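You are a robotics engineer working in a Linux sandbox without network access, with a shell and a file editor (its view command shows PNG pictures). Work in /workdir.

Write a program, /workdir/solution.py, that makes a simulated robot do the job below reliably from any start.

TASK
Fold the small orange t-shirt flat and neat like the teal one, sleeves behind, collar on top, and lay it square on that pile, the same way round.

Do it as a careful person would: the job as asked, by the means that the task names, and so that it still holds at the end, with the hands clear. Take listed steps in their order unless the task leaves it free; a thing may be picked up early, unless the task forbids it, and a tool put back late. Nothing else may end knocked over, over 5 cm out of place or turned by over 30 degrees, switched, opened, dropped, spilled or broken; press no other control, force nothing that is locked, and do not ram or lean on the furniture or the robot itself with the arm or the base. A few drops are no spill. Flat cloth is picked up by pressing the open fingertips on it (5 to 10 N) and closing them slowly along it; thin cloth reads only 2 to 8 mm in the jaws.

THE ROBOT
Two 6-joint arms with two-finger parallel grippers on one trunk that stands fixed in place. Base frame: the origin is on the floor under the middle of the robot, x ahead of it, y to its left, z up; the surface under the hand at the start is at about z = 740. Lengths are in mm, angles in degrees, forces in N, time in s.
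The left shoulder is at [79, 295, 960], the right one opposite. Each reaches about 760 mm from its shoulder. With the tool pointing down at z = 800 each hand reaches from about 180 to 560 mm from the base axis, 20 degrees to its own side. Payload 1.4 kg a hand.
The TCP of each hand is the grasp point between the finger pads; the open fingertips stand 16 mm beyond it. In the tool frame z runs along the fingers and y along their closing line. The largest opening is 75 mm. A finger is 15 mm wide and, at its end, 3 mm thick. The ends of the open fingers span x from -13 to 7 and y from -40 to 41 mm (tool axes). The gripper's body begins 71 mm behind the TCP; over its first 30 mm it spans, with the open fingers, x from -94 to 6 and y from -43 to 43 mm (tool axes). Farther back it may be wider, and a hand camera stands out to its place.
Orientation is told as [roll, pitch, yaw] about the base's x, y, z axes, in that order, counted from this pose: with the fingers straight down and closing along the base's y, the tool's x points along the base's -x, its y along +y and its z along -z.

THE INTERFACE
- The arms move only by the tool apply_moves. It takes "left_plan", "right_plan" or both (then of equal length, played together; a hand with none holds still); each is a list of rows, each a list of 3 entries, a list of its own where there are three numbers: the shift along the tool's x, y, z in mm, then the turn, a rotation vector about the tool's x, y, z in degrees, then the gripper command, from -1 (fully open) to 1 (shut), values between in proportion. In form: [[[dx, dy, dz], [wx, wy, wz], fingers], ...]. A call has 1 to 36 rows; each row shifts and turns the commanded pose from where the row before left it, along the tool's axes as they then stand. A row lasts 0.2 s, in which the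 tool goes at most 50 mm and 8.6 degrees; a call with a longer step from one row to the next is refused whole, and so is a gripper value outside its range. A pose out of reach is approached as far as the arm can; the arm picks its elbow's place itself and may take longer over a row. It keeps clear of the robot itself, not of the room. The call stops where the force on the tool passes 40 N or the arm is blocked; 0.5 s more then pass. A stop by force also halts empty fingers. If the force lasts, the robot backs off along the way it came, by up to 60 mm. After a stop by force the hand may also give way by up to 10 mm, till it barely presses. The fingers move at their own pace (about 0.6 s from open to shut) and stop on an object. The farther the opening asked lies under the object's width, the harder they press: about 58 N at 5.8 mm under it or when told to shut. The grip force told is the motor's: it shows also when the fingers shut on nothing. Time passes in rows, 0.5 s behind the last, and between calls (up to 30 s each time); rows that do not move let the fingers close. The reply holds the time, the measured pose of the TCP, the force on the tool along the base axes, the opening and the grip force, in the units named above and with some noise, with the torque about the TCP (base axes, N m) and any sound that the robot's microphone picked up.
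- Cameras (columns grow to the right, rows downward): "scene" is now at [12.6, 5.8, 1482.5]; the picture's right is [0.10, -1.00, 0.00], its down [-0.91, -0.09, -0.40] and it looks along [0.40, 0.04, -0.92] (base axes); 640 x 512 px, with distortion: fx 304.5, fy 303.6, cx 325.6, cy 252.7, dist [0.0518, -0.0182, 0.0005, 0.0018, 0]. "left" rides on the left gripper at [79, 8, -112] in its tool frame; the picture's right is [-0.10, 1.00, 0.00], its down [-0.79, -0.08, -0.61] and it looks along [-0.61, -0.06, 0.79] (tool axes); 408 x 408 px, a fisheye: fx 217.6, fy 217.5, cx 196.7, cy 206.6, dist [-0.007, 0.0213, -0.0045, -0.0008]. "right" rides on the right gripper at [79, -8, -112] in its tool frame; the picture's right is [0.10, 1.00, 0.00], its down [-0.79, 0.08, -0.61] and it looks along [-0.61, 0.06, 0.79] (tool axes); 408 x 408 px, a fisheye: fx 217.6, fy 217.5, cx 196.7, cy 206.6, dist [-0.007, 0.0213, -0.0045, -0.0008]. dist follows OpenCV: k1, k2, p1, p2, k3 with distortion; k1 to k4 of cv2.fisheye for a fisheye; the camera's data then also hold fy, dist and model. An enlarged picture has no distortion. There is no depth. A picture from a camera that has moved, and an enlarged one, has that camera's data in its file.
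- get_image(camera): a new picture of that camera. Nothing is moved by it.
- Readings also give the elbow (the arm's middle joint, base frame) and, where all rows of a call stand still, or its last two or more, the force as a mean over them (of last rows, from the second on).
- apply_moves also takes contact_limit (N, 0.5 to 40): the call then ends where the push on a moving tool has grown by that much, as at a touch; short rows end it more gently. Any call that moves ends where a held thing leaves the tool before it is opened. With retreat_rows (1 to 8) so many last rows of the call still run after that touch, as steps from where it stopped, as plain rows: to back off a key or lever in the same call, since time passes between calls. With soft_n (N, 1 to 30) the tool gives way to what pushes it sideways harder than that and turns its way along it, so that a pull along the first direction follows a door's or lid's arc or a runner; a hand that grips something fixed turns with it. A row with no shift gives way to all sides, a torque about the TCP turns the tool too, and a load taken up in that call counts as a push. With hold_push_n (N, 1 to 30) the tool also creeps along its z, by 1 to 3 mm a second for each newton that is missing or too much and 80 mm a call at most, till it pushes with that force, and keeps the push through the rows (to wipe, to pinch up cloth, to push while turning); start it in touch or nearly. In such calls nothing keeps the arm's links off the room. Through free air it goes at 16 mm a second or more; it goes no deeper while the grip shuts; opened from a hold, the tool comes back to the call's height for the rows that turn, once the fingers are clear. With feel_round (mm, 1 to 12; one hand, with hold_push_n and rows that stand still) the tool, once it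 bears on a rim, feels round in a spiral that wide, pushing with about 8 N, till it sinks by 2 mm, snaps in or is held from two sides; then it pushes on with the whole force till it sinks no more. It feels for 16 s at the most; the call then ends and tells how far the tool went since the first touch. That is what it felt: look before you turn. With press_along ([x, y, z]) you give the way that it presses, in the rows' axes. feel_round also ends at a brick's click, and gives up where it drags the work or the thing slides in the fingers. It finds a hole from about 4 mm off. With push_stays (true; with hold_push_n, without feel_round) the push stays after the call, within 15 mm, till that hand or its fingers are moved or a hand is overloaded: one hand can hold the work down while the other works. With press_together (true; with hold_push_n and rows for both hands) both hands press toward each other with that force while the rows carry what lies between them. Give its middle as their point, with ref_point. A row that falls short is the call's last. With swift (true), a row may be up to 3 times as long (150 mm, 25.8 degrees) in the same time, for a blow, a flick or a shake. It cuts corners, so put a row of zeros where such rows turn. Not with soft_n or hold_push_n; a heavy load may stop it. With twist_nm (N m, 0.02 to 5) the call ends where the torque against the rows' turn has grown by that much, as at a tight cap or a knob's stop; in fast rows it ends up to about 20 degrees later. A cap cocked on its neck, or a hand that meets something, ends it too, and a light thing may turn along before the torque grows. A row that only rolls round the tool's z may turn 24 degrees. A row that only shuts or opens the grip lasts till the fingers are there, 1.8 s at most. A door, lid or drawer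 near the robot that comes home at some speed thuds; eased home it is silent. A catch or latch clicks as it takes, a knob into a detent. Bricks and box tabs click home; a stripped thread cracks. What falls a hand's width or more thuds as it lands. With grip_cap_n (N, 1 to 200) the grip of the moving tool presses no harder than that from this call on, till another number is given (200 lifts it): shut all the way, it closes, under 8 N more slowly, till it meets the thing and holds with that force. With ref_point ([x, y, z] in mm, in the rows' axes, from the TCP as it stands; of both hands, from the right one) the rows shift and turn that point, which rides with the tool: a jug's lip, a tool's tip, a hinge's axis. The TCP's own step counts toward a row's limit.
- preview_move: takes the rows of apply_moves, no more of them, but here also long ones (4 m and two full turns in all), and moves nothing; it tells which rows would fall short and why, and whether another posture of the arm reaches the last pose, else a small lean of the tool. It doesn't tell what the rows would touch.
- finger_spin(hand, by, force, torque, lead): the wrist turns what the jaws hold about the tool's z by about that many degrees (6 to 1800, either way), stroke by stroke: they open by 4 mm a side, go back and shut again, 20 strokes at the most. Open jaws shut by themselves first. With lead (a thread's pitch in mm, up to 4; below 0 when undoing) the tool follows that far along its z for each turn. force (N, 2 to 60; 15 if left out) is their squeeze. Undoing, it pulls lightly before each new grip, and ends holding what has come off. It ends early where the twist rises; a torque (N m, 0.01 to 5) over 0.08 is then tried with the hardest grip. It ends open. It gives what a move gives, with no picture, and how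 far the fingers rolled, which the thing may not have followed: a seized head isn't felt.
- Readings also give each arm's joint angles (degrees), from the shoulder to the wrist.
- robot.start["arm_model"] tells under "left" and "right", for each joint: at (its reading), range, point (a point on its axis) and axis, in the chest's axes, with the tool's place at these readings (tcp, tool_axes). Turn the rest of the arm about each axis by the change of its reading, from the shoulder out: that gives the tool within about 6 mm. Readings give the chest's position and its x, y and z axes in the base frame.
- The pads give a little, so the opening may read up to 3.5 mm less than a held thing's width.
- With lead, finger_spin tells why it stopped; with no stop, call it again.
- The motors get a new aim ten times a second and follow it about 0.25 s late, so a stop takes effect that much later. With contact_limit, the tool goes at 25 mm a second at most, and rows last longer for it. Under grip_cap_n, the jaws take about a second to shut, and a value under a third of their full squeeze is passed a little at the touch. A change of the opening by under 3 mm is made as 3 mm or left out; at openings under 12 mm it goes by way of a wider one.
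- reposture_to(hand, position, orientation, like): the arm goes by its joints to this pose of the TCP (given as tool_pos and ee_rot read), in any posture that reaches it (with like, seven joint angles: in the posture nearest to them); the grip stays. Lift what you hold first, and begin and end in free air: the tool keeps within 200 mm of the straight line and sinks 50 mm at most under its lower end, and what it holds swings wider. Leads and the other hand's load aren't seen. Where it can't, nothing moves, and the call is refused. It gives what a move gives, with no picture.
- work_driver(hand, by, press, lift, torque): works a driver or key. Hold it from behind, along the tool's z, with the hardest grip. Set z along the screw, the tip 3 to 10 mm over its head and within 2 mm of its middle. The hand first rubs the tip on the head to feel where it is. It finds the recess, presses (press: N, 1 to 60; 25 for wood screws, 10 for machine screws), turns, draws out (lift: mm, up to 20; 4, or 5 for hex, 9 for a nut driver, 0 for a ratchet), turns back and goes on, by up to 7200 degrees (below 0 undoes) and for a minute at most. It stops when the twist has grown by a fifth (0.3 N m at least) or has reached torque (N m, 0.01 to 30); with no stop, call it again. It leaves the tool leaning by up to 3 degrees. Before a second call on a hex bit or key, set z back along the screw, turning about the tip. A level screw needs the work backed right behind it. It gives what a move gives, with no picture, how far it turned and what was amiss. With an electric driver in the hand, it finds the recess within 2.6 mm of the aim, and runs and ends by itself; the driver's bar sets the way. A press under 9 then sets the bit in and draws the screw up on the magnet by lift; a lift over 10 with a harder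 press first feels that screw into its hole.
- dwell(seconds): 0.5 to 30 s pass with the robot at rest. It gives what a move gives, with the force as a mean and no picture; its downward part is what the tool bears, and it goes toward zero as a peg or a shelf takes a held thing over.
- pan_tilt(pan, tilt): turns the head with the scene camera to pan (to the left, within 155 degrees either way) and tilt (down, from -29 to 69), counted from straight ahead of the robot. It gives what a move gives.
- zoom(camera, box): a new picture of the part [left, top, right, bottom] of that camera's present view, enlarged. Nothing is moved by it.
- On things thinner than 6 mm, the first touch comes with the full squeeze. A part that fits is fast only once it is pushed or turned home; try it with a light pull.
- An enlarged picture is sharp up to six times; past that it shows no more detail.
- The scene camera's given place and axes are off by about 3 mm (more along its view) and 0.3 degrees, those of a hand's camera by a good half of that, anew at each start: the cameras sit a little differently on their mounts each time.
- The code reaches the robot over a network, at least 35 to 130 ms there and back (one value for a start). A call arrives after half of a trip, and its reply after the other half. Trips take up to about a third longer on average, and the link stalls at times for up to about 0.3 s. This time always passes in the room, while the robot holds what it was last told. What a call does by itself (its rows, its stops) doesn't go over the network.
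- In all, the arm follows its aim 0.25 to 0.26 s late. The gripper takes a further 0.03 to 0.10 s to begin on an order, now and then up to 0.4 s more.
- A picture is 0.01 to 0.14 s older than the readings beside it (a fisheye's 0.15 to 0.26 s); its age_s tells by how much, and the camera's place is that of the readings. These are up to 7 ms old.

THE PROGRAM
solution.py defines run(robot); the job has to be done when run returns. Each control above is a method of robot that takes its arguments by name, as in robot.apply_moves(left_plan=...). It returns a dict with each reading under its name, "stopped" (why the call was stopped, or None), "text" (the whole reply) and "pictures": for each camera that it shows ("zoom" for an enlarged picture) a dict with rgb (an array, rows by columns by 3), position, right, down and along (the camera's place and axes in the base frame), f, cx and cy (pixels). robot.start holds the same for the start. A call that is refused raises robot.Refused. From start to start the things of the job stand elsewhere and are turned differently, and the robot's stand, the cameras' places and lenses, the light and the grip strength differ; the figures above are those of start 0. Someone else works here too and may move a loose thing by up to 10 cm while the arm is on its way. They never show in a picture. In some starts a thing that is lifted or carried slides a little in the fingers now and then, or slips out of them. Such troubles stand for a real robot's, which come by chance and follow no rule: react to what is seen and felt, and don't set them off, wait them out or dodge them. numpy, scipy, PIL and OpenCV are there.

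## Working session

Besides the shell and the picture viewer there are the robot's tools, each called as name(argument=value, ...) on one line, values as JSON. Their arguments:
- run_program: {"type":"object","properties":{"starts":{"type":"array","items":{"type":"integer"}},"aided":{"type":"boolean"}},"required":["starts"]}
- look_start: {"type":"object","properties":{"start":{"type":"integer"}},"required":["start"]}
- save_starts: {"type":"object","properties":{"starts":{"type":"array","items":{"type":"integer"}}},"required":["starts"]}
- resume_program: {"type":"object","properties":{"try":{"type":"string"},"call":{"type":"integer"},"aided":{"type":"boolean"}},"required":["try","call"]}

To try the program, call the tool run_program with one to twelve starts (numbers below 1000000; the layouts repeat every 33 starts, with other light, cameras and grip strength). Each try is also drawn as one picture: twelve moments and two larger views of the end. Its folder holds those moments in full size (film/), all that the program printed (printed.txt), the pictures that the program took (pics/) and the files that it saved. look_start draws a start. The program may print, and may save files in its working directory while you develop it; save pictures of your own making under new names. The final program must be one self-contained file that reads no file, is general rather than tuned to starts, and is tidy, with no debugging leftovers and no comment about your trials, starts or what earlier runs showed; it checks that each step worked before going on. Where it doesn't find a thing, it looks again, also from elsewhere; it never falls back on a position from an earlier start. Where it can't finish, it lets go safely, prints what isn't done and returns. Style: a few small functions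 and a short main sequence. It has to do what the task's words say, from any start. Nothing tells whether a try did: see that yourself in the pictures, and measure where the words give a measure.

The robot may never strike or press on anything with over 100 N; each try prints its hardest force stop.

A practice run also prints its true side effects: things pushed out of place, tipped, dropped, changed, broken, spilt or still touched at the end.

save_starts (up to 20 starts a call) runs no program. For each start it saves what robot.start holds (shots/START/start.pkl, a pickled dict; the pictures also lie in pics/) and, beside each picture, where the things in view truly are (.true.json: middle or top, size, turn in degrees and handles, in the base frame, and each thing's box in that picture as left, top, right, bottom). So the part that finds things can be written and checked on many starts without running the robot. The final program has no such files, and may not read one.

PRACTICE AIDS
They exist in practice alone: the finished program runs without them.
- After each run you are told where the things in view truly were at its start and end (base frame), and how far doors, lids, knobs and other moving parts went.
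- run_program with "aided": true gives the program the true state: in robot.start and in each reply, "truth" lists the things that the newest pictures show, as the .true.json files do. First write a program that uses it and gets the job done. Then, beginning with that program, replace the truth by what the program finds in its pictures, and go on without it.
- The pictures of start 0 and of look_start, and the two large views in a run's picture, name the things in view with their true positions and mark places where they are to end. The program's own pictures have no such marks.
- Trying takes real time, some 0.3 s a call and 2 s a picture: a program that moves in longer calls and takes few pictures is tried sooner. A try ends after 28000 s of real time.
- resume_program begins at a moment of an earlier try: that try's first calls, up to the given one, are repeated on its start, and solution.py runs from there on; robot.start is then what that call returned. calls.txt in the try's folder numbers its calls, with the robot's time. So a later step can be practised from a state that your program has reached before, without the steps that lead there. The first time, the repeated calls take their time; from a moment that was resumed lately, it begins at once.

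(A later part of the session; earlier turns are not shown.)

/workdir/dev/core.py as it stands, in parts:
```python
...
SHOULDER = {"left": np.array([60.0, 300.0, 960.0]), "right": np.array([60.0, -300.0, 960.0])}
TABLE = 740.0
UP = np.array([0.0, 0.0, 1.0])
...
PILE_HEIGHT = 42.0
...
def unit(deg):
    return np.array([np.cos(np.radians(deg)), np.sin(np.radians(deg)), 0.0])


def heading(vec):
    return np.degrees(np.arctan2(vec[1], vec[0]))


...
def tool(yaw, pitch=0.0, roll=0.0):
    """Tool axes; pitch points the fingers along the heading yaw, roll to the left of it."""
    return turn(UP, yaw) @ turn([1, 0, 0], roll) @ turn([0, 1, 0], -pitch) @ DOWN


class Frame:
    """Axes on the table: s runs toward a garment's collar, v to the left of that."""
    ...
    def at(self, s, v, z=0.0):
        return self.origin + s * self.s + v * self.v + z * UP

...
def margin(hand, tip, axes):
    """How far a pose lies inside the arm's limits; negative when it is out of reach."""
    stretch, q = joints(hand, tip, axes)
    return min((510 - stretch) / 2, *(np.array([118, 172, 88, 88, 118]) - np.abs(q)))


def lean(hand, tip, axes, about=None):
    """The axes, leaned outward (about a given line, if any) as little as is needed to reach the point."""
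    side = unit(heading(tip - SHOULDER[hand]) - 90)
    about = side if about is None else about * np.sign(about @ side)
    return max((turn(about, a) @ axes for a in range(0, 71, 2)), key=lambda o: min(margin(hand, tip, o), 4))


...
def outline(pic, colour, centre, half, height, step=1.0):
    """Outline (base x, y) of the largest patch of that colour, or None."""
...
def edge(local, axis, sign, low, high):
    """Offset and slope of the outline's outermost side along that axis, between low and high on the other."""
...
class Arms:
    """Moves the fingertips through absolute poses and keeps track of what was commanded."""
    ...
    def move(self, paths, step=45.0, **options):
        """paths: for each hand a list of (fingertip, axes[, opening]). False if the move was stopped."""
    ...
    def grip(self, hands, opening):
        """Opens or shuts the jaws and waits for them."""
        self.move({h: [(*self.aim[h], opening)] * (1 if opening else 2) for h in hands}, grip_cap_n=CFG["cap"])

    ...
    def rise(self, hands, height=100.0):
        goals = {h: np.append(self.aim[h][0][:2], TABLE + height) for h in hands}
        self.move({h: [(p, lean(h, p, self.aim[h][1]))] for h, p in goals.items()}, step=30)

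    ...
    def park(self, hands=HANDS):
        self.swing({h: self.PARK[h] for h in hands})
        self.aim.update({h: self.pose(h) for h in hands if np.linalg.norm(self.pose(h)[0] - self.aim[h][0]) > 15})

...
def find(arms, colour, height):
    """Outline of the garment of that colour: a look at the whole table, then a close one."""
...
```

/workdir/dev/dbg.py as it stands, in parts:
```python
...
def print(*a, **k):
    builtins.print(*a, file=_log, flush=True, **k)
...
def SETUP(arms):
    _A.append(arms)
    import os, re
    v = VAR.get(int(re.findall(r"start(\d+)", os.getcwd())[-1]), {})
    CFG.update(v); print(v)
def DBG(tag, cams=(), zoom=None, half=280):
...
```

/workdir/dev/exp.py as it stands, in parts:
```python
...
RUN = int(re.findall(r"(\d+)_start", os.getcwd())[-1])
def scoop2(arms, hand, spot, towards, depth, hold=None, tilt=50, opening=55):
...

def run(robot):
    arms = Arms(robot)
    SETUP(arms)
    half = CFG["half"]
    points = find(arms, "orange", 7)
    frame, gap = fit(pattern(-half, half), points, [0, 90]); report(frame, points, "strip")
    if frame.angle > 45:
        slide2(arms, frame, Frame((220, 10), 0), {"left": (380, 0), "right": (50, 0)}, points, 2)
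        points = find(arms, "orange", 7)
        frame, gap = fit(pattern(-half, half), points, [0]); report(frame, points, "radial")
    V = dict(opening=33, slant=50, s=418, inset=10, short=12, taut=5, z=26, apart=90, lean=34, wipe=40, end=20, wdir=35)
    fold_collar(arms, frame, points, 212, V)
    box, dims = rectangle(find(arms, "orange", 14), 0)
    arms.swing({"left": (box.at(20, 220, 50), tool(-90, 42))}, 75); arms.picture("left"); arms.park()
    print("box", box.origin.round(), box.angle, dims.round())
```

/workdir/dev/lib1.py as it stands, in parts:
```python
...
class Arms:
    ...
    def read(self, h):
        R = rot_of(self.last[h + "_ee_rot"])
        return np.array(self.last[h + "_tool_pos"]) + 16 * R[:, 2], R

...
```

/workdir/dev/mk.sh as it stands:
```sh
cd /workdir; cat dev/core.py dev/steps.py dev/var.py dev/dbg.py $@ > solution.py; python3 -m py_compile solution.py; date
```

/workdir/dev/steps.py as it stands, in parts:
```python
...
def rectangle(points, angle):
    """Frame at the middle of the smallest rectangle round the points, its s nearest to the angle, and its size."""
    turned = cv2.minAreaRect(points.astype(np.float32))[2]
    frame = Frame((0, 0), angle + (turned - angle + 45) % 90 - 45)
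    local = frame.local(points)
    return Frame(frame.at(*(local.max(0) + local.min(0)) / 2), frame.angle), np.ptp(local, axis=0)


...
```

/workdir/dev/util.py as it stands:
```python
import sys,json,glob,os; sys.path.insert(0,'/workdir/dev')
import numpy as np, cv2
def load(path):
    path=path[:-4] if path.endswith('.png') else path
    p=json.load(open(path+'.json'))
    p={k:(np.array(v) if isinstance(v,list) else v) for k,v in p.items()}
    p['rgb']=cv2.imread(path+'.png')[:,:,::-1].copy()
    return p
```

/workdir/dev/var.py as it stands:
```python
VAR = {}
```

```bash
cd /workdir; cat dev/show.py; cat dev/tops.py; ls runs/027_start0 runs/027_start0/pics; tail -5 runs/027_start0/calls.txt; cat runs/027_start0/log.txt; tail -3 runs/025_start0/calls.txt; cat runs/027_start0/printed.txt | tail
```

```text
# usage: show.py out size cols run[,run] [expr]: pictures of runs in order
import cv2,glob,numpy as np,os,sys
out,size,cols,runs=sys.argv[1:5]; size=int(size); cols=int(cols); expr=sys.argv[5] if len(sys.argv)>5 else 'A'
rows=[]
for r in runs.split(','):
    d=glob.glob(f'/workdir/runs/{r}*')[0]
    fs=sorted(glob.glob(d+'/pics/*.png'))
    Z=[f for f in fs if 'zoom' in f]; L=[f for f in fs if 'left' in f]; R=[f for f in fs if 'right' in f]; S=[f for f in fs if 'scene' in f]
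    A=[f for f in fs if 'scene' not in f]
    t=[]
    for f in eval(expr):
        im=cv2.imread(f)
        if 'right' in f: im=im[30:330,50:350]
        if 'left' in f: im=im[20:310,55:345][::-1,::-1]
        h,w=im.shape[:2]; m=max(h,w); c=np.zeros((m,m,3),np.uint8); c[:h,:w]=im
        im=cv2.resize(c,(size,size),interpolation=cv2.INTER_AREA); cv2.putText(im,f'{r} '+os.path.basename(f)[:-4],(3,14),0,0.45,(255,255,255),1); t.append(im)
    rows+=[t[i:i+cols] for i in range(0,len(t),cols)]
cv2.imwrite(f'/workdir/dev/{out}.png',np.vstack([np.hstack(r+[np.zeros((size,size,3),np.uint8)]*(cols-len(r))) for r in rows]))
# usage: tops.py out run starts first last [size]: top views of the zoom pictures
from util import *
from core import *
out,run=sys.argv[1],sys.argv[2]
starts=sys.argv[3].split(','); sel=sys.argv[4]; size=int(sys.argv[5]) if len(sys.argv)>5 else 300
rows=[]
for s in starts:
    fs=sorted(glob.glob(f'/workdir/runs/{run}_start{s}/pics/*_zoom.png'))
    fs=eval('fs['+sel+']')
    row=[]
    for f in fs:
        p=load(f)
        d=p['along']; c=p['position']+d*(745-p['position'][2])/d[2]
        o=outline(p,'orange',c,330,5,2.0)
        half=250
        if o is not None:
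            c=(o.max(0)+o.min(0))/2; half=max(np.ptp(o,axis=0).max()/2+20,150)
        im=top_view(p,c,half,8,2*half/size)[::-1,::-1,::-1][:size,:size].copy()
        cv2.putText(im,s+' '+os.path.basename(f)[:3],(3,14),0,0.45,(255,255,255),1,cv2.LINE_AA)
        row.append(im)
    rows.append(row)
cols=int(sys.argv[6]) if len(sys.argv)>6 else None
if cols:
    t=sum(rows,[]); rows=[t[i:i+cols] for i in range(0,len(t),cols)]
n=max(map(len,rows))
cv2.imwrite(f'/workdir/dev/{out}.png',np.vstack([np.hstack(r+[np.zeros((size,size,3),np.uint8)]*(n-len(r))) for r in rows]))
runs/027_start0:
calls.txt
film
film.png
log.txt
pics
printed.txt
solution.py

runs/027_start0/pics:
109_zoom.json
109_zoom.png
110_scene.json
110_scene.png
111_zoom.json
111_zoom.png
119_left.json
119_left.png
120_right.json
120_right.png
127_left.json
127_left.png
128_right.json
128_right.png
132_right.json
132_right.png
137_zoom.json
137_zoom.png
139_zoom.json
139_zoom.png
141_zoom.json
141_zoom.png
143_zoom.json
143_zoom.png
144_left.json
144_left.png
145_right.json
145_right.png
148_left.json
148_left.png
149_right.json
149_right.png
153_scene.json
153_scene.png
154_zoom.json
154_zoom.png
156_left.json
156_left.png
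127 157.0 s get_image
128 157.1 s zoom
129 160.9 s apply_moves
130 161.0 s get_image
131 165.0 s apply_moves
{}
strip frame [227. -10.] 5.3 v+ [84. 91.] v- [-87. -89.] ext [  2. -89.] [440.  90.]
pressed {'left': [-11.0, 7.0], 'right': [-3.0, -12.0]} t=130/187 | l [629  90 747] e[ 7 -2 21] F[-1  0  2] w33.0 | r [642 -35 760] e[ 3  8 22] F[-1  0  2] w33.0
pressed {'left': [1.0, -2.0], 'right': [-1.0, -12.0]} t=135/261 | l [618  95 746] e[ 7 -4 20] F[0 0 1] w33.0 | r [640 -44 760] e[ 4 11 22] F[1 0 3] w33.0
pressed {'right': [7.0, 1.0]} t=137/293 | l [618  94 746] e[ 6 -5 20] F[-2  1  3] w33.0 | r [637 -57 758] e[ 2 10 20] F[2 1 1] w33.0
lifted t=141/319 | l [608  94 751] e[-3 -5 -7] F[ 2 -2 -1] w3.0 | r [635 -55 760] e[ 0 12  2] F[3 2 0] w4.0
arc t=143/333 | l [549  83 863] e[ 2 -2 -1] F[ 0 -1 -1] w2.8 | r [559 -52 857] e[-3  2 -7] F[-2  0  0] w3.8
arc t=145/348 | l [415  65 900] e[ 0 -4  2] F[ 3 -2  0] w2.8 | r [423 -53 899] e[-4  2  1] F[3 1 1] w3.8
arc t=146/366 | l [297  53 846] e[ 1 -2  2] F[2 0 0] w2.8 | r [305 -62 845] e[-2  2  2] F[2 0 0] w3.8
arc t=148/381 | l [262  46 771] e[ 0 -4  6] F[0 1 1] w2.8 | r [273 -62 771] e[0 3 6] F[-1 -1  2] w3.8
over t=148/384 | l [262  46 771] e[ 0 -4  6] F[0 1 1] w2.8 | r [273 -62 771] e[0 3 6] F[-1 -1  2] w3.8
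wiped t=150/404 | l [227  68 767] e[-1 -3  2] F[ 1 -1 -1] w13.8 | r [241 -88 766] e[-2  3  1] F[ 0  1 -2] w13.8
box [306. -19. 740.] 3.3664603233337402 [237. 202.]
122 156.0 s apply_moves
123 156.1 s get_image
124 156.2 s zoom
```

```bash
cd /workdir/dev; python3 show.py a 420 4 027_start0 "Z+L[-1:]"; ls ../start0/pics; grep -n "" ../runs/027_start0/calls.txt | tail -60
```

```text
000_left.json
000_left.png
000_right.json
000_right.png
000_scene.json
000_scene.png
72:72 101.0 s apply_moves
73:73 101.0 s get_image
74:74 101.2 s zoom
75:75 101.2 s get_image
76:76 101.3 s zoom
77:77 106.1 s apply_moves
78:78 107.0 s apply_moves
79:79 108.3 s apply_moves
80:80 109.0 s apply_moves
81:81 113.0 s apply_moves
82:82 113.8 s apply_moves
83:83 114.8 s apply_moves
84:84 116.0 s apply_moves
85:85 120.6 s apply_moves
86:86 120.7 s get_image
87:87 120.8 s zoom
88:88 120.8 s get_image
89:89 121.0 s zoom
90:90 126.1 s apply_moves
91:91 127.1 s apply_moves
92:92 127.9 s apply_moves
93:93 128.9 s apply_moves
94:94 129.6 s apply_moves
95:95 130.4 s apply_moves
96:96 130.5 s get_image
97:97 130.6 s get_image
98:98 131.4 s apply_moves
99:99 132.1 s apply_moves
100:100 133.1 s apply_moves
101:101 133.9 s apply_moves
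102:102 134.7 s apply_moves
103:103 134.8 s get_image
104:104 134.8 s get_image
105:105 135.6 s apply_moves
106:106 136.4 s apply_moves
107:107 137.4 s apply_moves
108:108 137.4 s get_image
109:109 140.3 s apply_moves
110:110 141.1 s apply_moves
111:111 143.0 s apply_moves
112:112 143.1 s zoom
113:113 144.7 s apply_moves
114:114 144.7 s zoom
115:115 146.4 s apply_moves
116:116 146.5 s zoom
117:117 147.9 s apply_moves
118:118 147.9 s zoom
119:119 148.0 s get_image
120:120 148.1 s get_image
121:121 148.9 s apply_moves
122:122 150.1 s apply_moves
123:123 150.2 s get_image
124:124 150.2 s get_image
125:125 151.4 s apply_moves
126:126 156.9 s apply_moves
127:127 157.0 s get_image
128:128 157.1 s zoom
129:129 160.9 s apply_moves
130:130 161.0 s get_image
131:131 165.0 s apply_moves
```

View /workdir/dev/a.png

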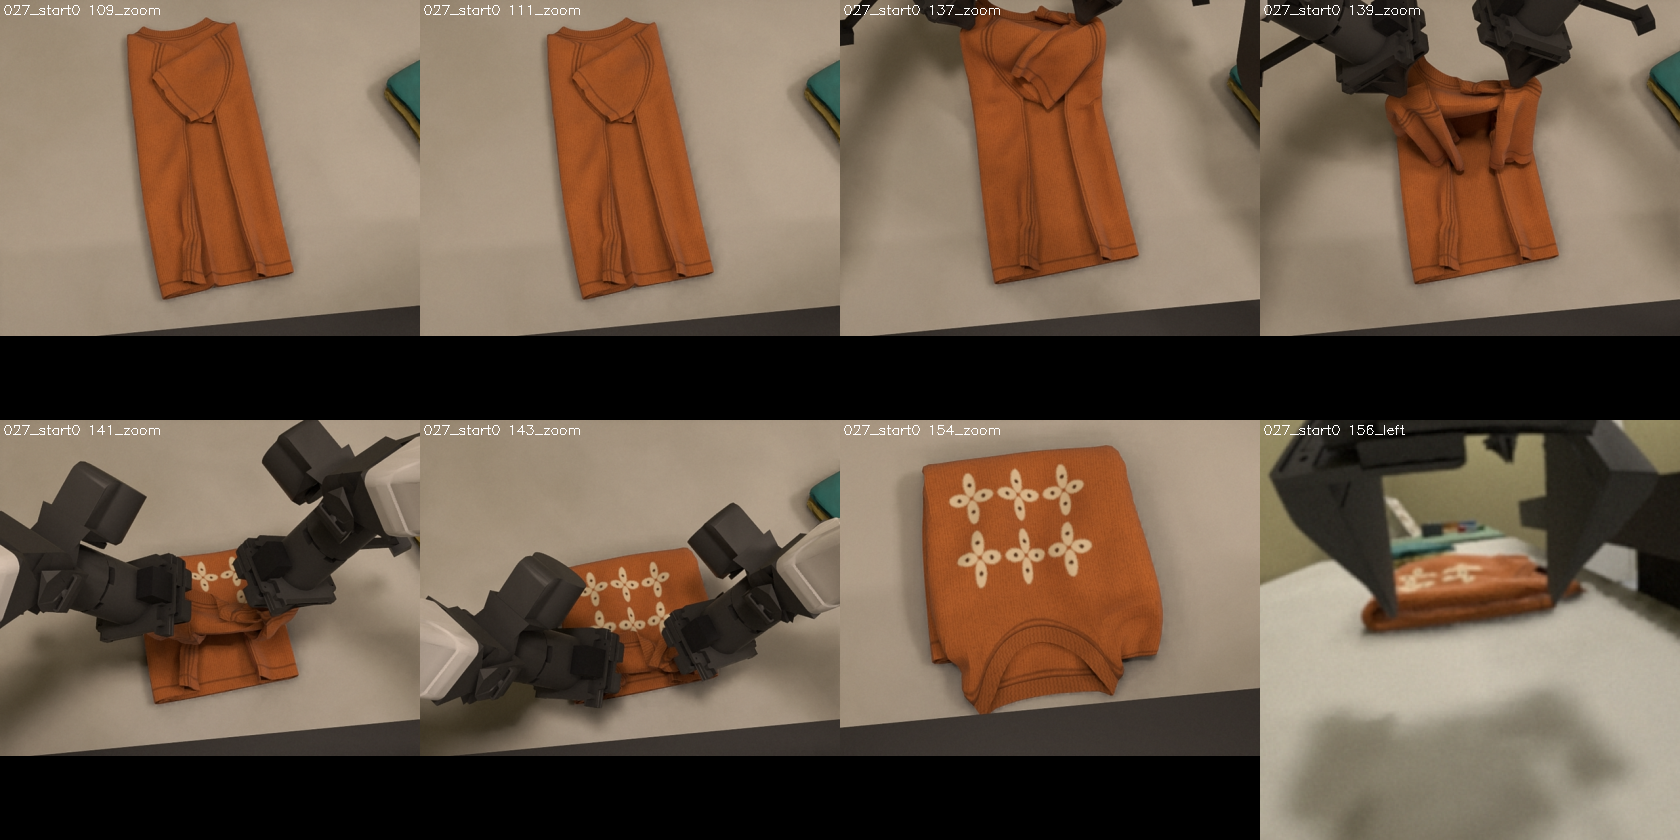

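View /workdir/runs/027_start0/film.png

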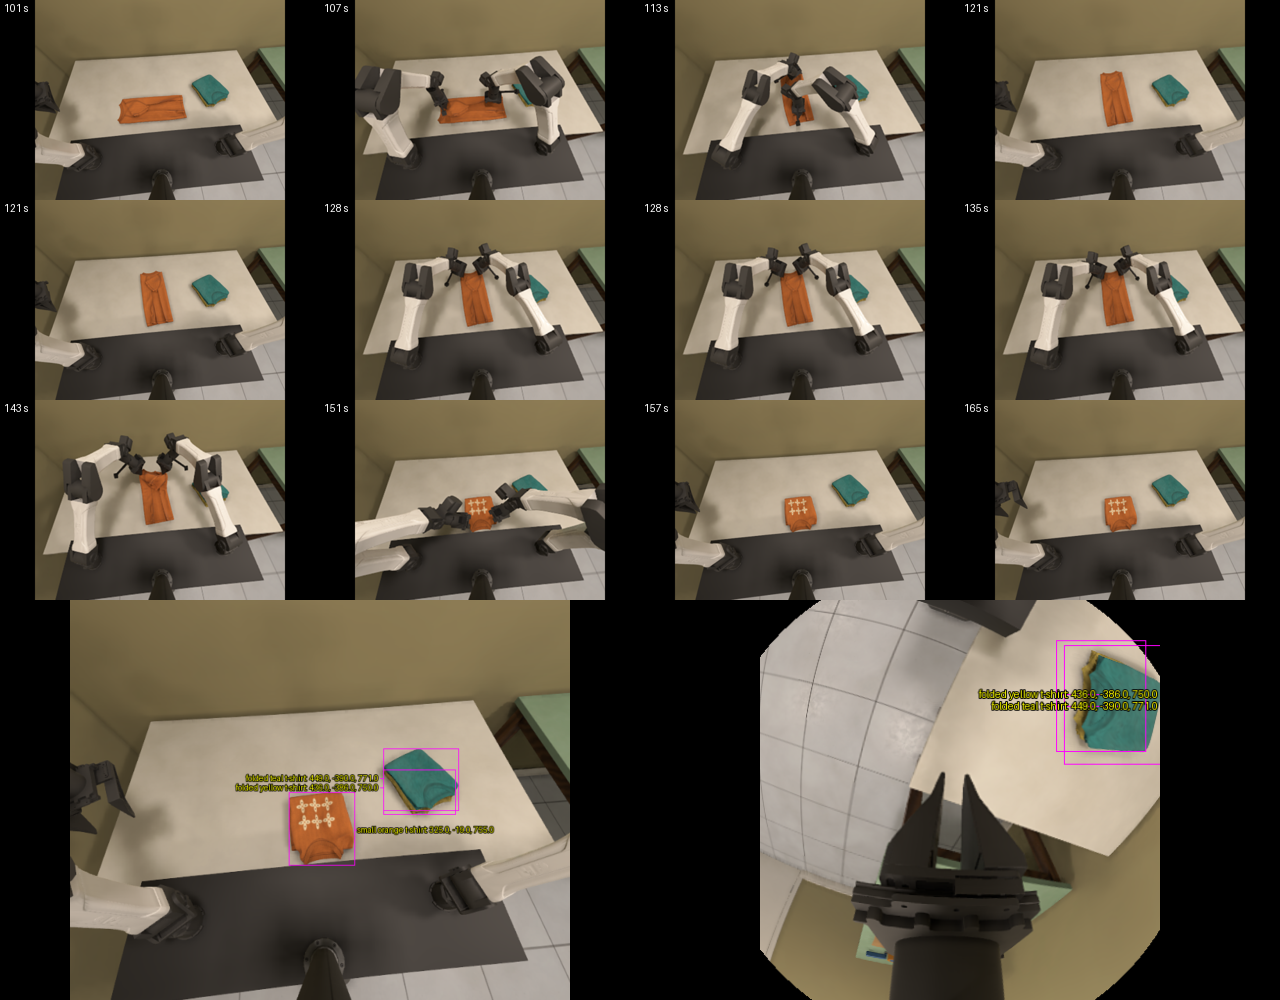

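```bash
cd /workdir; cp dev/exp.py dev/exp_fold.py; python3 - <<'E'
s=open('dev/exp.py').read()
s=s[:s.index('def run(robot):')]
s+='''
def tow_path(grip, angle, goal, goal_angle, L=170, n=12):
    """Hand path that brings a trailing packet from one heading to another."""
    a, b = grip - L * unit(angle), goal - L * unit(goal_angle)
    span = np.linalg.norm(b - a)
    ta, tb = unit(angle) * span, unit(goal_angle) * span
    out = []
    for t in np.linspace(0, 1, n + 1)[1:]:
        p = (2*t**3 - 3*t**2 + 1) * a + (t**3 - 2*t**2 + t) * ta + (-2*t**3 + 3*t**2) * b + (t**3 - t**2) * tb
        d = (6*t**2 - 6*t) * a + (3*t**2 - 4*t + 1) * ta + (-6*t**2 + 6*t) * b + (3*t**2 - 2*t) * tb
        out.append((p + L * unit(heading(d)), heading(d)))
    return out

def run(robot):
    arms = Arms(robot)
    SETUP(arms)
    V = dict(depth=25, high=85, low=62, over=0)
    pile, size = rectangle(find(arms, "teal", 36), 0)
    print("pile", pile.origin.round(), round(pile.angle, 1), size.round())
    points = find(arms, "orange", 14)
    box, dims = rectangle(points, 0)
    local = box.local(points)
    s = local[:, 0].max() - 105
    side = edge(local, 1, -1, s - 40, s + 40)
    spot = box.at(s, side(s))
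    axes, k = scoop2(arms, "right", spot, box.angle + 90, V["depth"], hold=box.at(s, 40))
    print("k", k)
    tip = arms.aim["right"][0] * [1, 1, 0] + TABLE * UP
    goal = pile.at(size[0] / 2 - 105, -size[1] / 2 + V["depth"] - V["over"])
    way = tow_path(tip, box.angle - 90, goal, pile.angle - 90)
    path = []
    for i, (p, a) in enumerate(way):
        z = np.interp(i, [0, 2, 9, 11], [45, V["high"], V["high"], V["low"]])
        p = p + z * UP
        for tilt in range(50, -1, -3):
            o = tool(a + 180 - 90 * k, 0, k * tilt)
            if margin("right", p, o) > 4: break
        print(i, p.round(), round(a), tilt)
        path.append((p, o))
    for i in range(0, 12, 2):
        arms.move({"right": path[i:i + 2]}, step=20)
        DBG("tow", zoom=path[i + 1][0] + 90 * pile.v, half=200)
    DBG("end", cams=["right"])
    arms.grip(["right"], 30)
    DBG("open", cams=["right"])
    p = path[-1][0] - 45 * pile.v + 5 * UP
    arms.move({"right": [(p, lean("right", p, path[-1][1]))]}, step=10)
    DBG("free", cams=["right"])
    arms.rise(["right"], 160)
    arms.park()
    points = find(arms, "orange", PILE_HEIGHT + 14)
    box, size = rectangle(points, pile.angle)
    print("final", pile.local(box.origin).round(), round(box.angle - pile.angle, 1), size.round())
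'''
open('dev/exp.py','w').write(s)
E
bash dev/mk.sh dev/exp.py
```

```text
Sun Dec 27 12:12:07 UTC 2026
```

resume_program(try="027_start0", call=131)

```text
start 0: the program ran to its end; ended at 207 s after 41 calls; force stops 0; side effects: none; picture: runs/028_start0/film.png
truly, at the start (base frame, mm): small orange t-shirt middle [445.0, 68.0, 742.0], its own corners (two of the hem, then the upper outer ends) [[697.0, 201.0, 742.0], [652.0, -129.0, 742.0], [297.0, -167.0, 743.0], [366.0, 333.0, 743.0]], the middle of its top edge [244.0, 95.0, 742.0], 100% lying open; folded teal t-shirt middle [449.0, -390.0, 771.0], turned 114.0 degrees; folded yellow t-shirt middle [436.0, -386.0, 750.0], turned 112.0 degrees
truly, at the end (base frame, mm): small orange t-shirt middle [452.0, -363.0, 788.0], its own corners (two of the hem, then the upper outer ends) [[392.0, -416.0, 797.0], [360.0, -335.0, 777.0], [471.0, -325.0, 785.0], [468.0, -400.0, 792.0]], the middle of its top edge [348.0, -406.0, 783.0], 27% lying open; folded teal t-shirt middle [465.0, -424.0, 771.0], turned 111.0 degrees; folded yellow t-shirt middle [445.0, -404.0, 750.0], turned 110.0 degrees
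```

```bash
cd /workdir/dev; cat ../runs/028_start0/log.txt; python3 show.py a 400 4 028_start0 "A[2:]"
```

```text
{}
pile [ 444. -382.  740.] 25.0 [218. 190.]
down -2 t=177/291 | l [319  22 751] e[2 0 9] F[-1  1  4] w0.0 | r [ 323 -119  762] e[ 1 -1 10] F[ 0 -4  7] w55.2
in -22 t=178/298 | l [319  22 751] e[2 0 9] F[0 0 5] w0.0 | r [ 321 -119  766] e[-2  0 -2] F[ 1 -1 -1] w55.5
in -10 t=179/305 | l [319  22 751] e[2 0 9] F[0 0 5] w0.0 | r [ 320 -107  767] e[-2 -1 -2] F[ 1  0 -1] w55.5
in 2 t=180/311 | l [319  22 751] e[2 0 9] F[-1  0  4] w0.0 | r [319 -95 767] e[-2 -1 -2] F[ 1  0 -1] w55.5
in 14 t=181/318 | l [319  22 751] e[2 0 9] F[0 0 4] w0.0 | r [318 -84 768] e[-2 -1 -1] F[ 2 -1 -1] w55.5
in 25 t=182/325 | l [319  22 751] e[2 0 9] F[0 0 5] w0.0 | r [318 -73 769] e[-2 -2  0] F[ 1  1 -1] w55.5
under t=182/325 | l [319  22 751] e[2 0 9] F[0 0 5] w0.0 | r [318 -73 769] e[-2 -2  0] F[ 1  1 -1] w55.5
shut t=186/353 | l [319  22 751] e[2 0 9] F[-1  0  4] w0.0 | r [317 -73 768] e[-2 -1 -1] F[0 0 0] w6.0
k 1
0 [ 327. -104.  785.] -85 50
1 [ 335. -137.  805.] -83 50
2 [ 345. -170.  825.] -82 50
3 [ 355. -202.  825.] -80 50
4 [ 367. -234.  825.] -78 50
5 [ 379. -265.  825.] -76 50
6 [ 393. -297.  825.] -75 50
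7 [ 407. -327.  825.] -73 41
8 [ 423. -357.  825.] -71 32
9 [ 440. -387.  825.] -69 23
10 [ 458. -416.  814.] -67 17
11 [ 477. -444.  802.] -65 11
tow t=192/403 | r [ 330 -138  800] e[-6 -1 -5] F[ 0  1 -1] w6.0
tow t=193/418 | r [ 353 -201  826] e[-2  0  1] F[0 0 0] w6.0
tow t=195/440 | r [ 378 -265  827] e[-2  1  2] F[-3  2 -1] w6.0
tow t=196/457 | r [ 405 -326  825] e[-2  2  0] F[-2  2  0] w6.0
tow t=198/476 | r [ 437 -383  827] e[-3  4  2] F[2 0 1] w6.0
tow t=199/496 | r [ 473 -436  807] e[-4  8  5] F[-5  2  0] w6.0
end t=199/499 | r [ 473 -436  807] e[-4  8  5] F[-5  2  0] w6.0
open t=200/511 | r [ 475 -440  805] e[-2  4  3] F[-2  1  0] w30.0
free t=202/529 | r [ 492 -480  799] e[-4  4 -8] F[3 1 0] w30.0
final [-6. 21.] -0.6 [229. 242.]
```

View /workdir/dev/a.png

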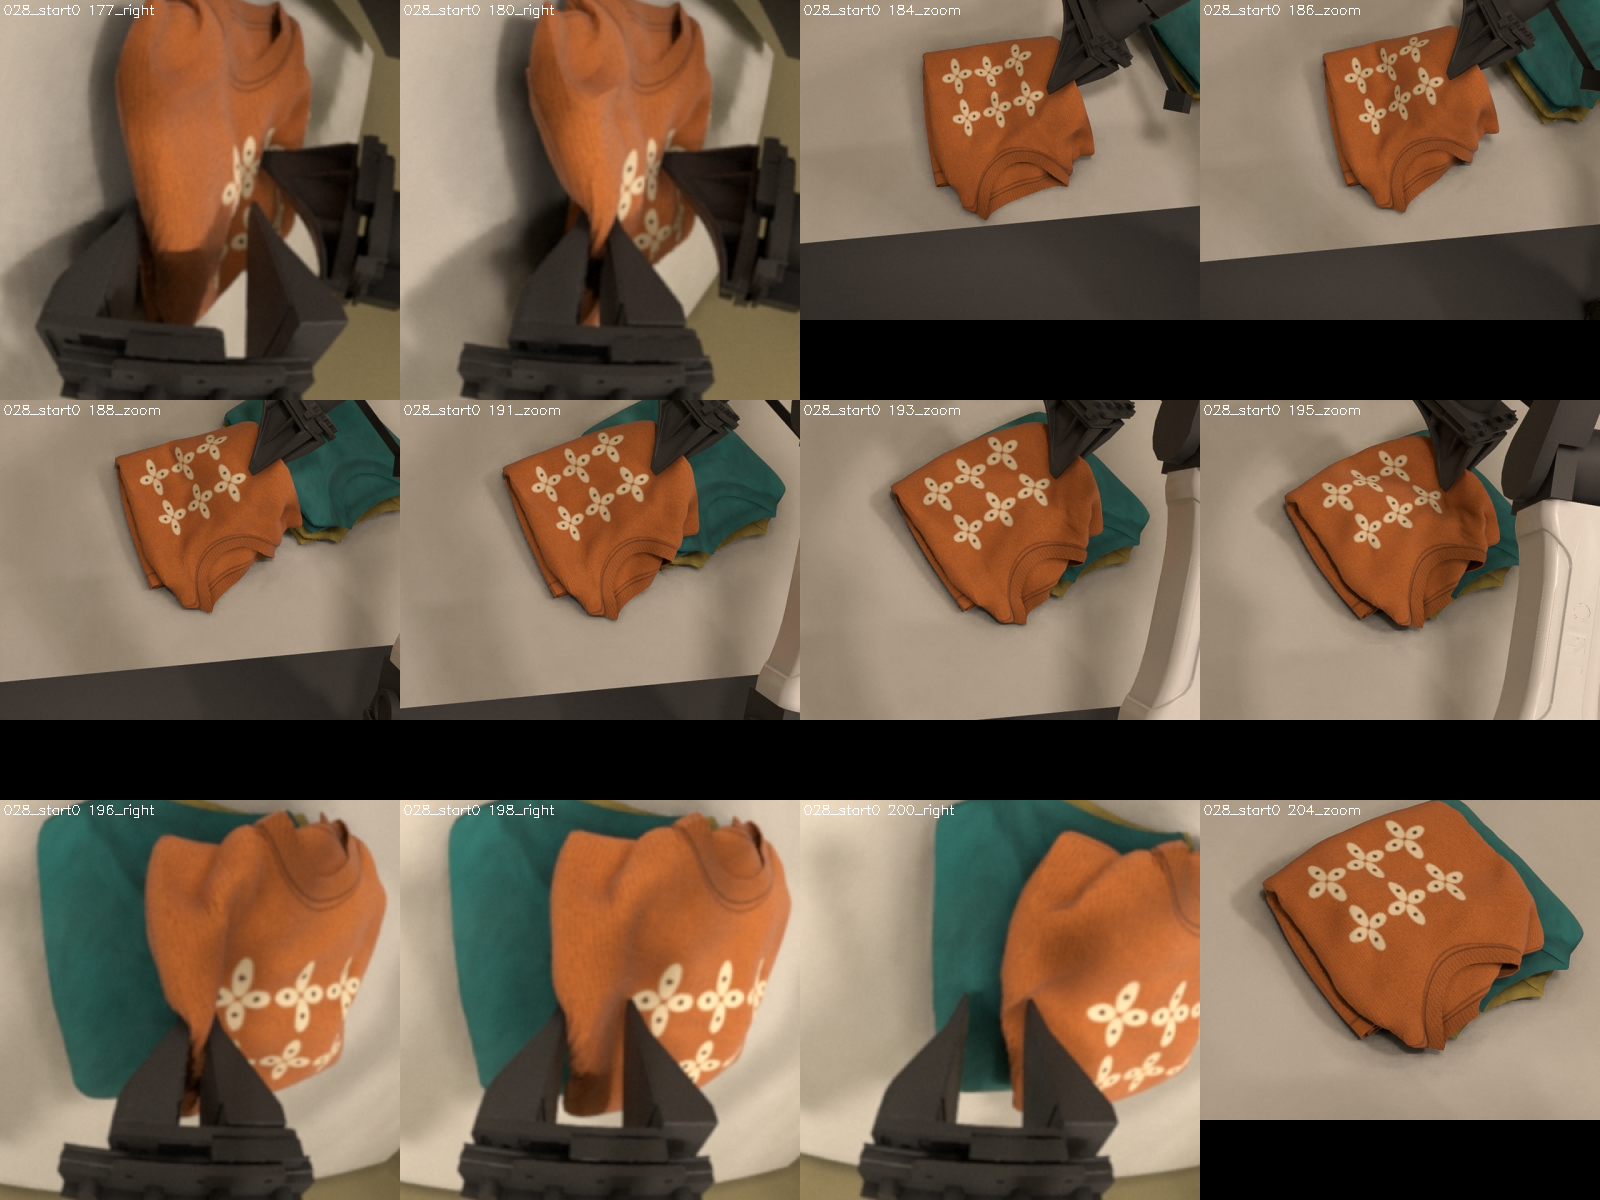

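```bash
cd /workdir/dev; cat util.py; cat > t4.py <<'E'
from util import *
from core import *
import json
pile=Frame((444,-382),25)
for f in sorted(glob.glob('/workdir/runs/028_start0/pics/*_zoom.png')):
    p=load(f)
    o=outline(p,'teal',(444,-382),200,36)
    q=outline(p,'orange',(400,-250),330,30)
    print(f[-12:], None if o is None else (pile.local(o).min(0).round(),pile.local(o).max(0).round()), None if q is None else (pile.local(q).min(0).round(),pile.local(q).max(0).round()))
for s in range(33):
    t=json.load(open(glob.glob(f'/workdir/shots/{s}/pics/*scene.true.json')[0]))
    if s==0: print(t)
    break
E
python3 t4.py
```

```text
import sys,json,glob,os; sys.path.insert(0,'/workdir/dev')
import numpy as np, cv2
def load(path):
    path=path[:-4] if path.endswith('.png') else path
    p=json.load(open(path+'.json'))
    p={k:(np.array(v) if isinstance(v,list) else v) for k,v in p.items()}
    p['rgb']=cv2.imread(path+'.png')[:,:,::-1].copy()
    return p
162_zoom.png (array([-109.,  -95.]), array([109.,  95.])) None
164_zoom.png None (array([-101.,  270.]), array([163., 506.]))
184_zoom.png (array([-89.,  -1.]), array([27., 95.])) (array([-104.,  204.]), array([142., 445.]))
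186_zoom.png (array([-108.,   -3.]), array([36., 94.])) (array([-100.,  120.]), array([130., 366.]))
188_zoom.png (array([-109.,  -87.]), array([41., 95.])) (array([-107.,   48.]), array([122., 300.]))
191_zoom.png (array([-109.,  -94.]), array([16., 84.])) (array([-116.,  -19.]), array([116., 238.]))
193_zoom.png (array([-109.,  -96.]), array([16., 18.])) (array([-120.,  -86.]), array([113., 176.]))
195_zoom.png None (array([-113., -129.]), array([120., 128.]))
204_zoom.png (array([-111., -131.]), array([97., 17.])) (array([-116., -124.]), array([121., 128.]))
{'time_s': 0.0, 'things': [{'name': 'small orange t-shirt', 'centre': [445.0, 68.0, 742.0], 'corners': [[652.0, -129.0, 742.0], [697.0, 201.0, 742.0], [366.0, 333.0, 743.0], [297.0, -167.0, 743.0]], 'top_z': 748.0, 'own_corners': [[697.0, 201.0, 742.0], [652.0, -129.0, 742.0], [297.0, -167.0, 743.0], [366.0, 333.0, 743.0]], 'lies_open': 1.0, 'neck': [244.0, 95.0, 742.0], 'box': [215, 143, 407, 295]}, {'name': 'folded teal t-shirt', 'centre': [449.0, -390.0, 771.0], 'size': [189.0, 229.0, 21.0], 'yaw': 114.0, 'tilt': 0, 'foot_top_z': [761.0, 782.0], 'box': [442, 187, 542, 267]}, {'name': 'folded yellow t-shirt', 'centre': [436.0, -386.0, 750.0], 'size': [189.0, 229.0, 21.0], 'yaw': 112.0, 'tilt': 0, 'foot_top_z': [738.0, 762.0], 'box': [440, 203, 536, 272]}]}
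```

```bash
cd /workdir/dev; cat > t4.py <<'E'
from util import *
from core import *
P=[]
for s in range(33):
    t=json.load(open(glob.glob(f'/workdir/shots/{s}/pics/*scene.true.json')[0]))
    th={x['name']:x for x in t['things']}
    a=th['folded teal t-shirt']; y=th.get('folded yellow t-shirt')
    ang=(a['yaw']-90+90)%180-90
    f=Frame(a['centre'],ang); P.append((s,a['centre'][0],a['centre'][1],ang))
    d=lambda p,h:int(np.linalg.norm((p-SHOULDER[h])[:2]))
    print(s,a['centre'][:2],ang,'L: near-corner',d(f.at(-75,75),'left'),'mid',d(f.at(0,75),'left'),'far',d(f.at(80,75),'left'),'| R near',d(f.at(-75,-75),'right'),'far',d(f.at(80,-75),'right'), 'yellow',f.local(np.array(y['centre'])).round(), y['yaw']-a['yaw'], [n for n in th if 't-shirt' not in n])
json.dump(P,open('piles.json','w'))
E
python3 t4.py
```

```text
0 [449.0, -390.0] 24.0 L: near-corner 713 mid 717 far 730 | R near 398 far 508 yellow [-10.   9.] -2.0 []
1 [364.0, -412.0] 7.0 L: near-corner 683 mid 702 far 730 | R near 308 far 430 yellow [-13.   4.] -3.0 []
2 [430.0, -476.0] 31.0 L: near-corner 796 mid 785 far 780 | R near 443 far 517 yellow [-8. 10.] -2.0 []
3 [383.0, -424.0] 25.0 L: near-corner 723 mid 717 far 720 | R near 363 far 455 yellow [-10.  10.] -2.0 []
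4 [392.0, -375.0] 1.0 L: near-corner 653 mid 685 far 725 | R near 299 far 439 yellow [-11.   8.] -2.0 []
5 [420.0, -565.0] 20.0 L: near-corner 861 mid 862 far 869 | R near 479 far 554 yellow [-12.   5.] -3.0 []
6 [442.0, -287.0] -29.0 L: near-corner 599 mid 668 far 743 | R near 280 far 425 yellow [-7.  4.] -3.0 []
7 [415.0, -405.0] 10.0 L: near-corner 697 mid 717 far 747 | R near 351 far 476 yellow [-13.   1.] -2.0 []
8 [410.0, -393.0] 19.0 L: near-corner 694 mid 702 far 718 | R near 357 far 470 yellow [-12.   5.] -3.0 []
9 [367.0, -294.0] -6.0 L: near-corner 565 mid 607 far 658 | R near 232 far 386 yellow [-12.  14.] -3.0 []
10 [470.0, -477.0] 13.0 L: near-corner 788 mid 806 far 832 | R near 443 far 555 yellow [-14.   2.] -3.0 []
11 [333.0, -455.0] 19.0 L: near-corner 730 mid 727 far 733 | R near 337 far 423 yellow [-12.   5.] -2.0 []
12 [430.0, -481.0] 29.0 L: near-corner 798 mid 789 far 787 | R near 442 far 519 yellow [-8. 11.] -3.0 []
13 [311.0, -457.0] 5.0 L: near-corner 709 mid 724 far 749 | R near 300 far 405 yellow [-14.   5.] -3.0 []
14 [444.0, -491.0] -23.0 L: near-corner 773 mid 831 far 896 | R near 367 far 518 yellow [-7.  4.] -2.0 []
15 [552.0, -340.0] 11.0 L: near-corner 707 mid 740 far 783 | R near 451 far 593 yellow [-13.   1.] -2.0 []
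16 [436.0, -288.0] 11.0 L: near-corner 602 mid 628 far 665 | R near 325 far 471 yellow [-14.   2.] -3.0 []
17 [371.0, -511.0] -11.0 L: near-corner 765 mid 805 far 854 | R near 350 far 480 yellow [-11.  12.] -3.0 []
18 [355.0, -295.0] -12.0 L: near-corner 558 mid 607 far 664 | R near 212 far 367 yellow [-11.  11.] -2.0 []
19 [355.0, -374.0] 25.0 L: near-corner 666 mid 660 far 663 | R near 311 far 413 yellow [-9. 10.] -2.0 []
20 [469.0, -318.0] 1.0 L: near-corner 637 mid 679 far 728 | R near 348 far 498 yellow [-10.   8.] -3.0 []
21 [444.0, -333.0] 32.0 L: near-corner 670 mid 665 far 668 | R near 385 far 494 yellow [-8. 11.] -3.0 []
22 [359.0, -361.0] -18.0 L: near-corner 619 mid 671 far 732 | R near 231 far 385 yellow [-8.  7.] -2.0 []
23 [359.0, -329.0] 2.0 L: near-corner 599 mid 628 far 667 | R near 250 far 394 yellow [-11.   7.] -3.0 []Traceback (most recent call last):
  File "/workdir/dev/t4.py", line 7, in <module>
    a=th['folded teal t-shirt']; y=th.get('folded yellow t-shirt')
      ~~^^^^^^^^^^^^^^^^^^^^^^^
KeyError: 'folded teal t-shirt'
```

```bash
cd /workdir; sed -n 130,160p runs/028_start0/calls.txt; python3 - <<'E'
s=open('dev/exp.py').read()
s=s[:s.index('def run(robot):')]
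s+='''
def run(robot):
    arms = Arms(robot)
    SETUP(arms)
    V = {29: dict(high=85, top=122, d=125, low=62, end=168, tilt=25),
         30: dict(high=100, top=150, d=100, low=62, end=168, tilt=25)}[RUN]
    pile, size = Frame((444, -382), 25), np.array([218, 190])
    k = 1
    tip = arms.aim["right"][0] * [1, 1, 0] + TABLE * UP
    goal = pile.at(size[0] / 2 - 105, size[1] / 2 - V["d"])
    way = tow_path(tip, 3 - 90, goal, pile.angle - 90)
    def pose(p, a, most):
        for tilt in range(int(most), -1, -1):
            o = tool(a + 180 - 90 * k, 0, k * tilt)
            if margin("right", p, o) > 4: break
        print(p.round(), round(a), tilt)
        return p, o
    path = []
    for i, (p, a) in enumerate(way):
        d = size[1] / 2 - pile.local(p)[1]
        z = min(45 + 20 * i, np.interp(d, [-20, 70], [V["high"], V["top"]]))
        path.append(pose(p + z * UP, a, max(V["tilt"], 50 - 6 * (i + 1))))
    for i in range(0, 12, 3):
        arms.move({"right": path[i:i + 3]}, step=20)
        DBG("tow", zoom=path[i + 2][0] + 70 * pile.v, half=200)
    DBG("top", cams=["right"])
    down = [pose(pile.at(size[0] / 2 - 105, size[1] / 2 - V["d"] - (V["end"] - V["d"]) * np.sin(t), V["low"] + (V["top"] - V["low"]) * (1 - t / (np.pi / 2))), pile.angle - 90, V["tilt"]) for t in np.linspace(0, np.pi / 2, 5)[1:]]
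    arms.move({"right": down}, step=20)
    DBG("end", cams=["right"], zoom=pile.origin, half=200)
    arms.grip(["right"], 30)
    p = down[-1][0] - 45 * pile.v + 5 * UP
    arms.move({"right": [(p, lean("right", p, down[-1][1]))]}, step=10)
    DBG("free", cams=["right"])
    arms.rise(["right"], 160)
    arms.park()
    points = find(arms, "orange", PILE_HEIGHT + 14)
    box, size = rectangle(points, pile.angle)
    print("final", pile.local(box.origin).round(), round(box.angle - pile.angle, 1), size.round())
'''
open('dev/exp.py','w').write(s)
E
bash dev/mk.sh dev/exp.py
```

```text
130 161.0 s get_image
131 165.0 s apply_moves
132 165.0 s get_image
133 165.2 s zoom
134 165.3 s get_image
135 165.4 s zoom
136 168.4 s apply_moves
137 169.4 s apply_moves
138 171.0 s apply_moves
139 174.8 s apply_moves
140 175.8 s apply_moves
141 177.2 s apply_moves
142 178.3 s apply_moves
143 179.3 s apply_moves
144 180.3 s apply_moves
145 181.3 s apply_moves
146 182.3 s apply_moves
147 182.3 s get_image
148 185.8 s apply_moves
149 185.9 s get_image
150 187.3 s apply_moves
151 190.5 s apply_moves
152 191.9 s apply_moves
153 192.0 s zoom
154 193.3 s apply_moves
155 193.4 s zoom
156 194.8 s apply_moves
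157 194.9 s zoom
158 196.2 s apply_moves
159 196.3 s zoom
160 197.7 s apply_moves
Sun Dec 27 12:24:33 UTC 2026
```

resume_program(try="028_start0", call=151)

```text
start 0: the program ran to its end; ended at 208 s after 20 calls; force stops 0; side effects: none; picture: runs/029_start0/film.png
truly, at the start (base frame, mm): small orange t-shirt middle [445.0, 68.0, 742.0], its own corners (two of the hem, then the upper outer ends) [[697.0, 201.0, 742.0], [652.0, -129.0, 742.0], [297.0, -167.0, 743.0], [366.0, 333.0, 743.0]], the middle of its top edge [244.0, 95.0, 742.0], 100% lying open; folded teal t-shirt middle [449.0, -390.0, 771.0], turned 114.0 degrees; folded yellow t-shirt middle [436.0, -386.0, 750.0], turned 112.0 degrees
truly, at the end (base frame, mm): small orange t-shirt middle [467.0, -376.0, 796.0], its own corners (two of the hem, then the upper outer ends) [[407.0, -437.0, 793.0], [372.0, -351.0, 798.0], [489.0, -338.0, 787.0], [482.0, -412.0, 792.0]], the middle of its top edge [355.0, -431.0, 786.0], 30% lying open; folded teal t-shirt middle [449.0, -390.0, 771.0], turned 114.0 degrees; folded yellow t-shirt middle [436.0, -386.0, 750.0], turned 112.0 degrees
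```

resume_program(try="028_start0", call=151)

```text
start 0: the program ran to its end; ended at 208 s after 20 calls; force stops 0; side effects: none; picture: runs/030_start0/film.png
truly, at the start (base frame, mm): small orange t-shirt middle [445.0, 68.0, 742.0], its own corners (two of the hem, then the upper outer ends) [[697.0, 201.0, 742.0], [652.0, -129.0, 742.0], [297.0, -167.0, 743.0], [366.0, 333.0, 743.0]], the middle of its top edge [244.0, 95.0, 742.0], 100% lying open; folded teal t-shirt middle [449.0, -390.0, 771.0], turned 114.0 degrees; folded yellow t-shirt middle [436.0, -386.0, 750.0], turned 112.0 degrees
truly, at the end (base frame, mm): small orange t-shirt middle [465.0, -376.0, 796.0], its own corners (two of the hem, then the upper outer ends) [[408.0, -439.0, 793.0], [369.0, -350.0, 798.0], [486.0, -339.0, 786.0], [482.0, -412.0, 791.0]], the middle of its top edge [356.0, -430.0, 785.0], 30% lying open; folded teal t-shirt middle [449.0, -390.0, 771.0], turned 114.0 degrees; folded yellow t-shirt middle [436.0, -386.0, 750.0], turned 112.0 degrees
```

```bash
cd /workdir/dev; cat ../runs/029_start0/log.txt ../runs/030_start0/log.txt; python3 show.py a 380 5 029_start0,030_start0 "A"
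```

```text
{}
[ 323. -102.  785.] -86 44
[ 330. -132.  805.] -84 38
[ 338. -162.  825.] -83 32
[ 347. -191.  825.] -81 26
[ 357. -220.  825.] -79 25
[ 368. -248.  825.] -78 25
[ 380. -277.  825.] -76 25
[ 394. -304.  835.] -74 25
[ 409. -331.  847.] -72 25
[ 425. -357.  860.] -70 25
[ 442. -383.  862.] -67 19
[ 460. -407.  862.] -65 12
tow t=192/312 | r [ 334 -159  824] e[-4  3 -1] F[ 0  1 -1] w6.0
tow t=194/336 | r [ 368 -244  830] e[0 5 5] F[-3  1  0] w6.0
tow t=196/359 | r [ 409 -327  852] e[0 4 5] F[-4  1 -1] w6.0
tow t=198/384 | r [ 459 -401  868] e[-1  6  6] F[-4  1 -2] w6.0
top t=198/386 | r [ 459 -401  868] e[-1  6  6] F[-4  1 -2] w6.0
[ 467. -422.  847.] -65 12
[ 473. -435.  832.] -65 12
[ 477. -444.  817.] -65 12
[ 478. -446.  802.] -65 12
end t=200/407 | r [ 483 -441  811] e[4 5 9] F[ 0 -1  1] w6.0
free t=203/437 | r [ 496 -481  806] e[-1  6 -1] F[-1  0 -1] w30.0
final [ 0. -5.] -2.6 [239. 245.]
{}
[ 322. -101.  785.] -86 44
[ 327. -128.  805.] -85 38
[ 334. -156.  825.] -84 32
[ 341. -183.  840.] -82 26
[ 350. -211.  840.] -81 25
[ 360. -238.  840.] -79 25
[ 371. -264.  840.] -77 25
[ 384. -290.  843.] -75 25
[ 398. -315.  859.] -73 25
[ 414. -339.  875.] -70 25
[ 431. -363.  890.] -68 17
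[ 450. -385.  890.] -65 11
tow t=192/59 | r [ 330 -153  823] e[-4  3 -2] F[ 2  0 -1] w6.0
tow t=194/84 | r [ 360 -233  845] e[0 4 5] F[-2  1  0] w6.0
tow t=196/107 | r [ 399 -311  864] e[1 4 5] F[-3  1 -1] w6.0
tow t=198/133 | r [ 449 -380  895] e[-1  4  5] F[-5  1 -2] w6.0
top t=198/136 | r [ 449 -380  895] e[-1  4  5] F[-5  1 -2] w6.0
[ 461. -408.  868.] -65 11
[ 470. -428.  846.] -65 11
[ 476. -442.  824.] -65 12
[ 478. -446.  802.] -65 12
end t=200/164 | r [ 483 -442  813] e[ 5  4 11] F[-4  1  1] w6.0
free t=203/193 | r [ 496 -481  807] e[-2  6  0] F[-1  0 -1] w30.0
final [ 0. -6.] -1.2 [238. 247.]
```

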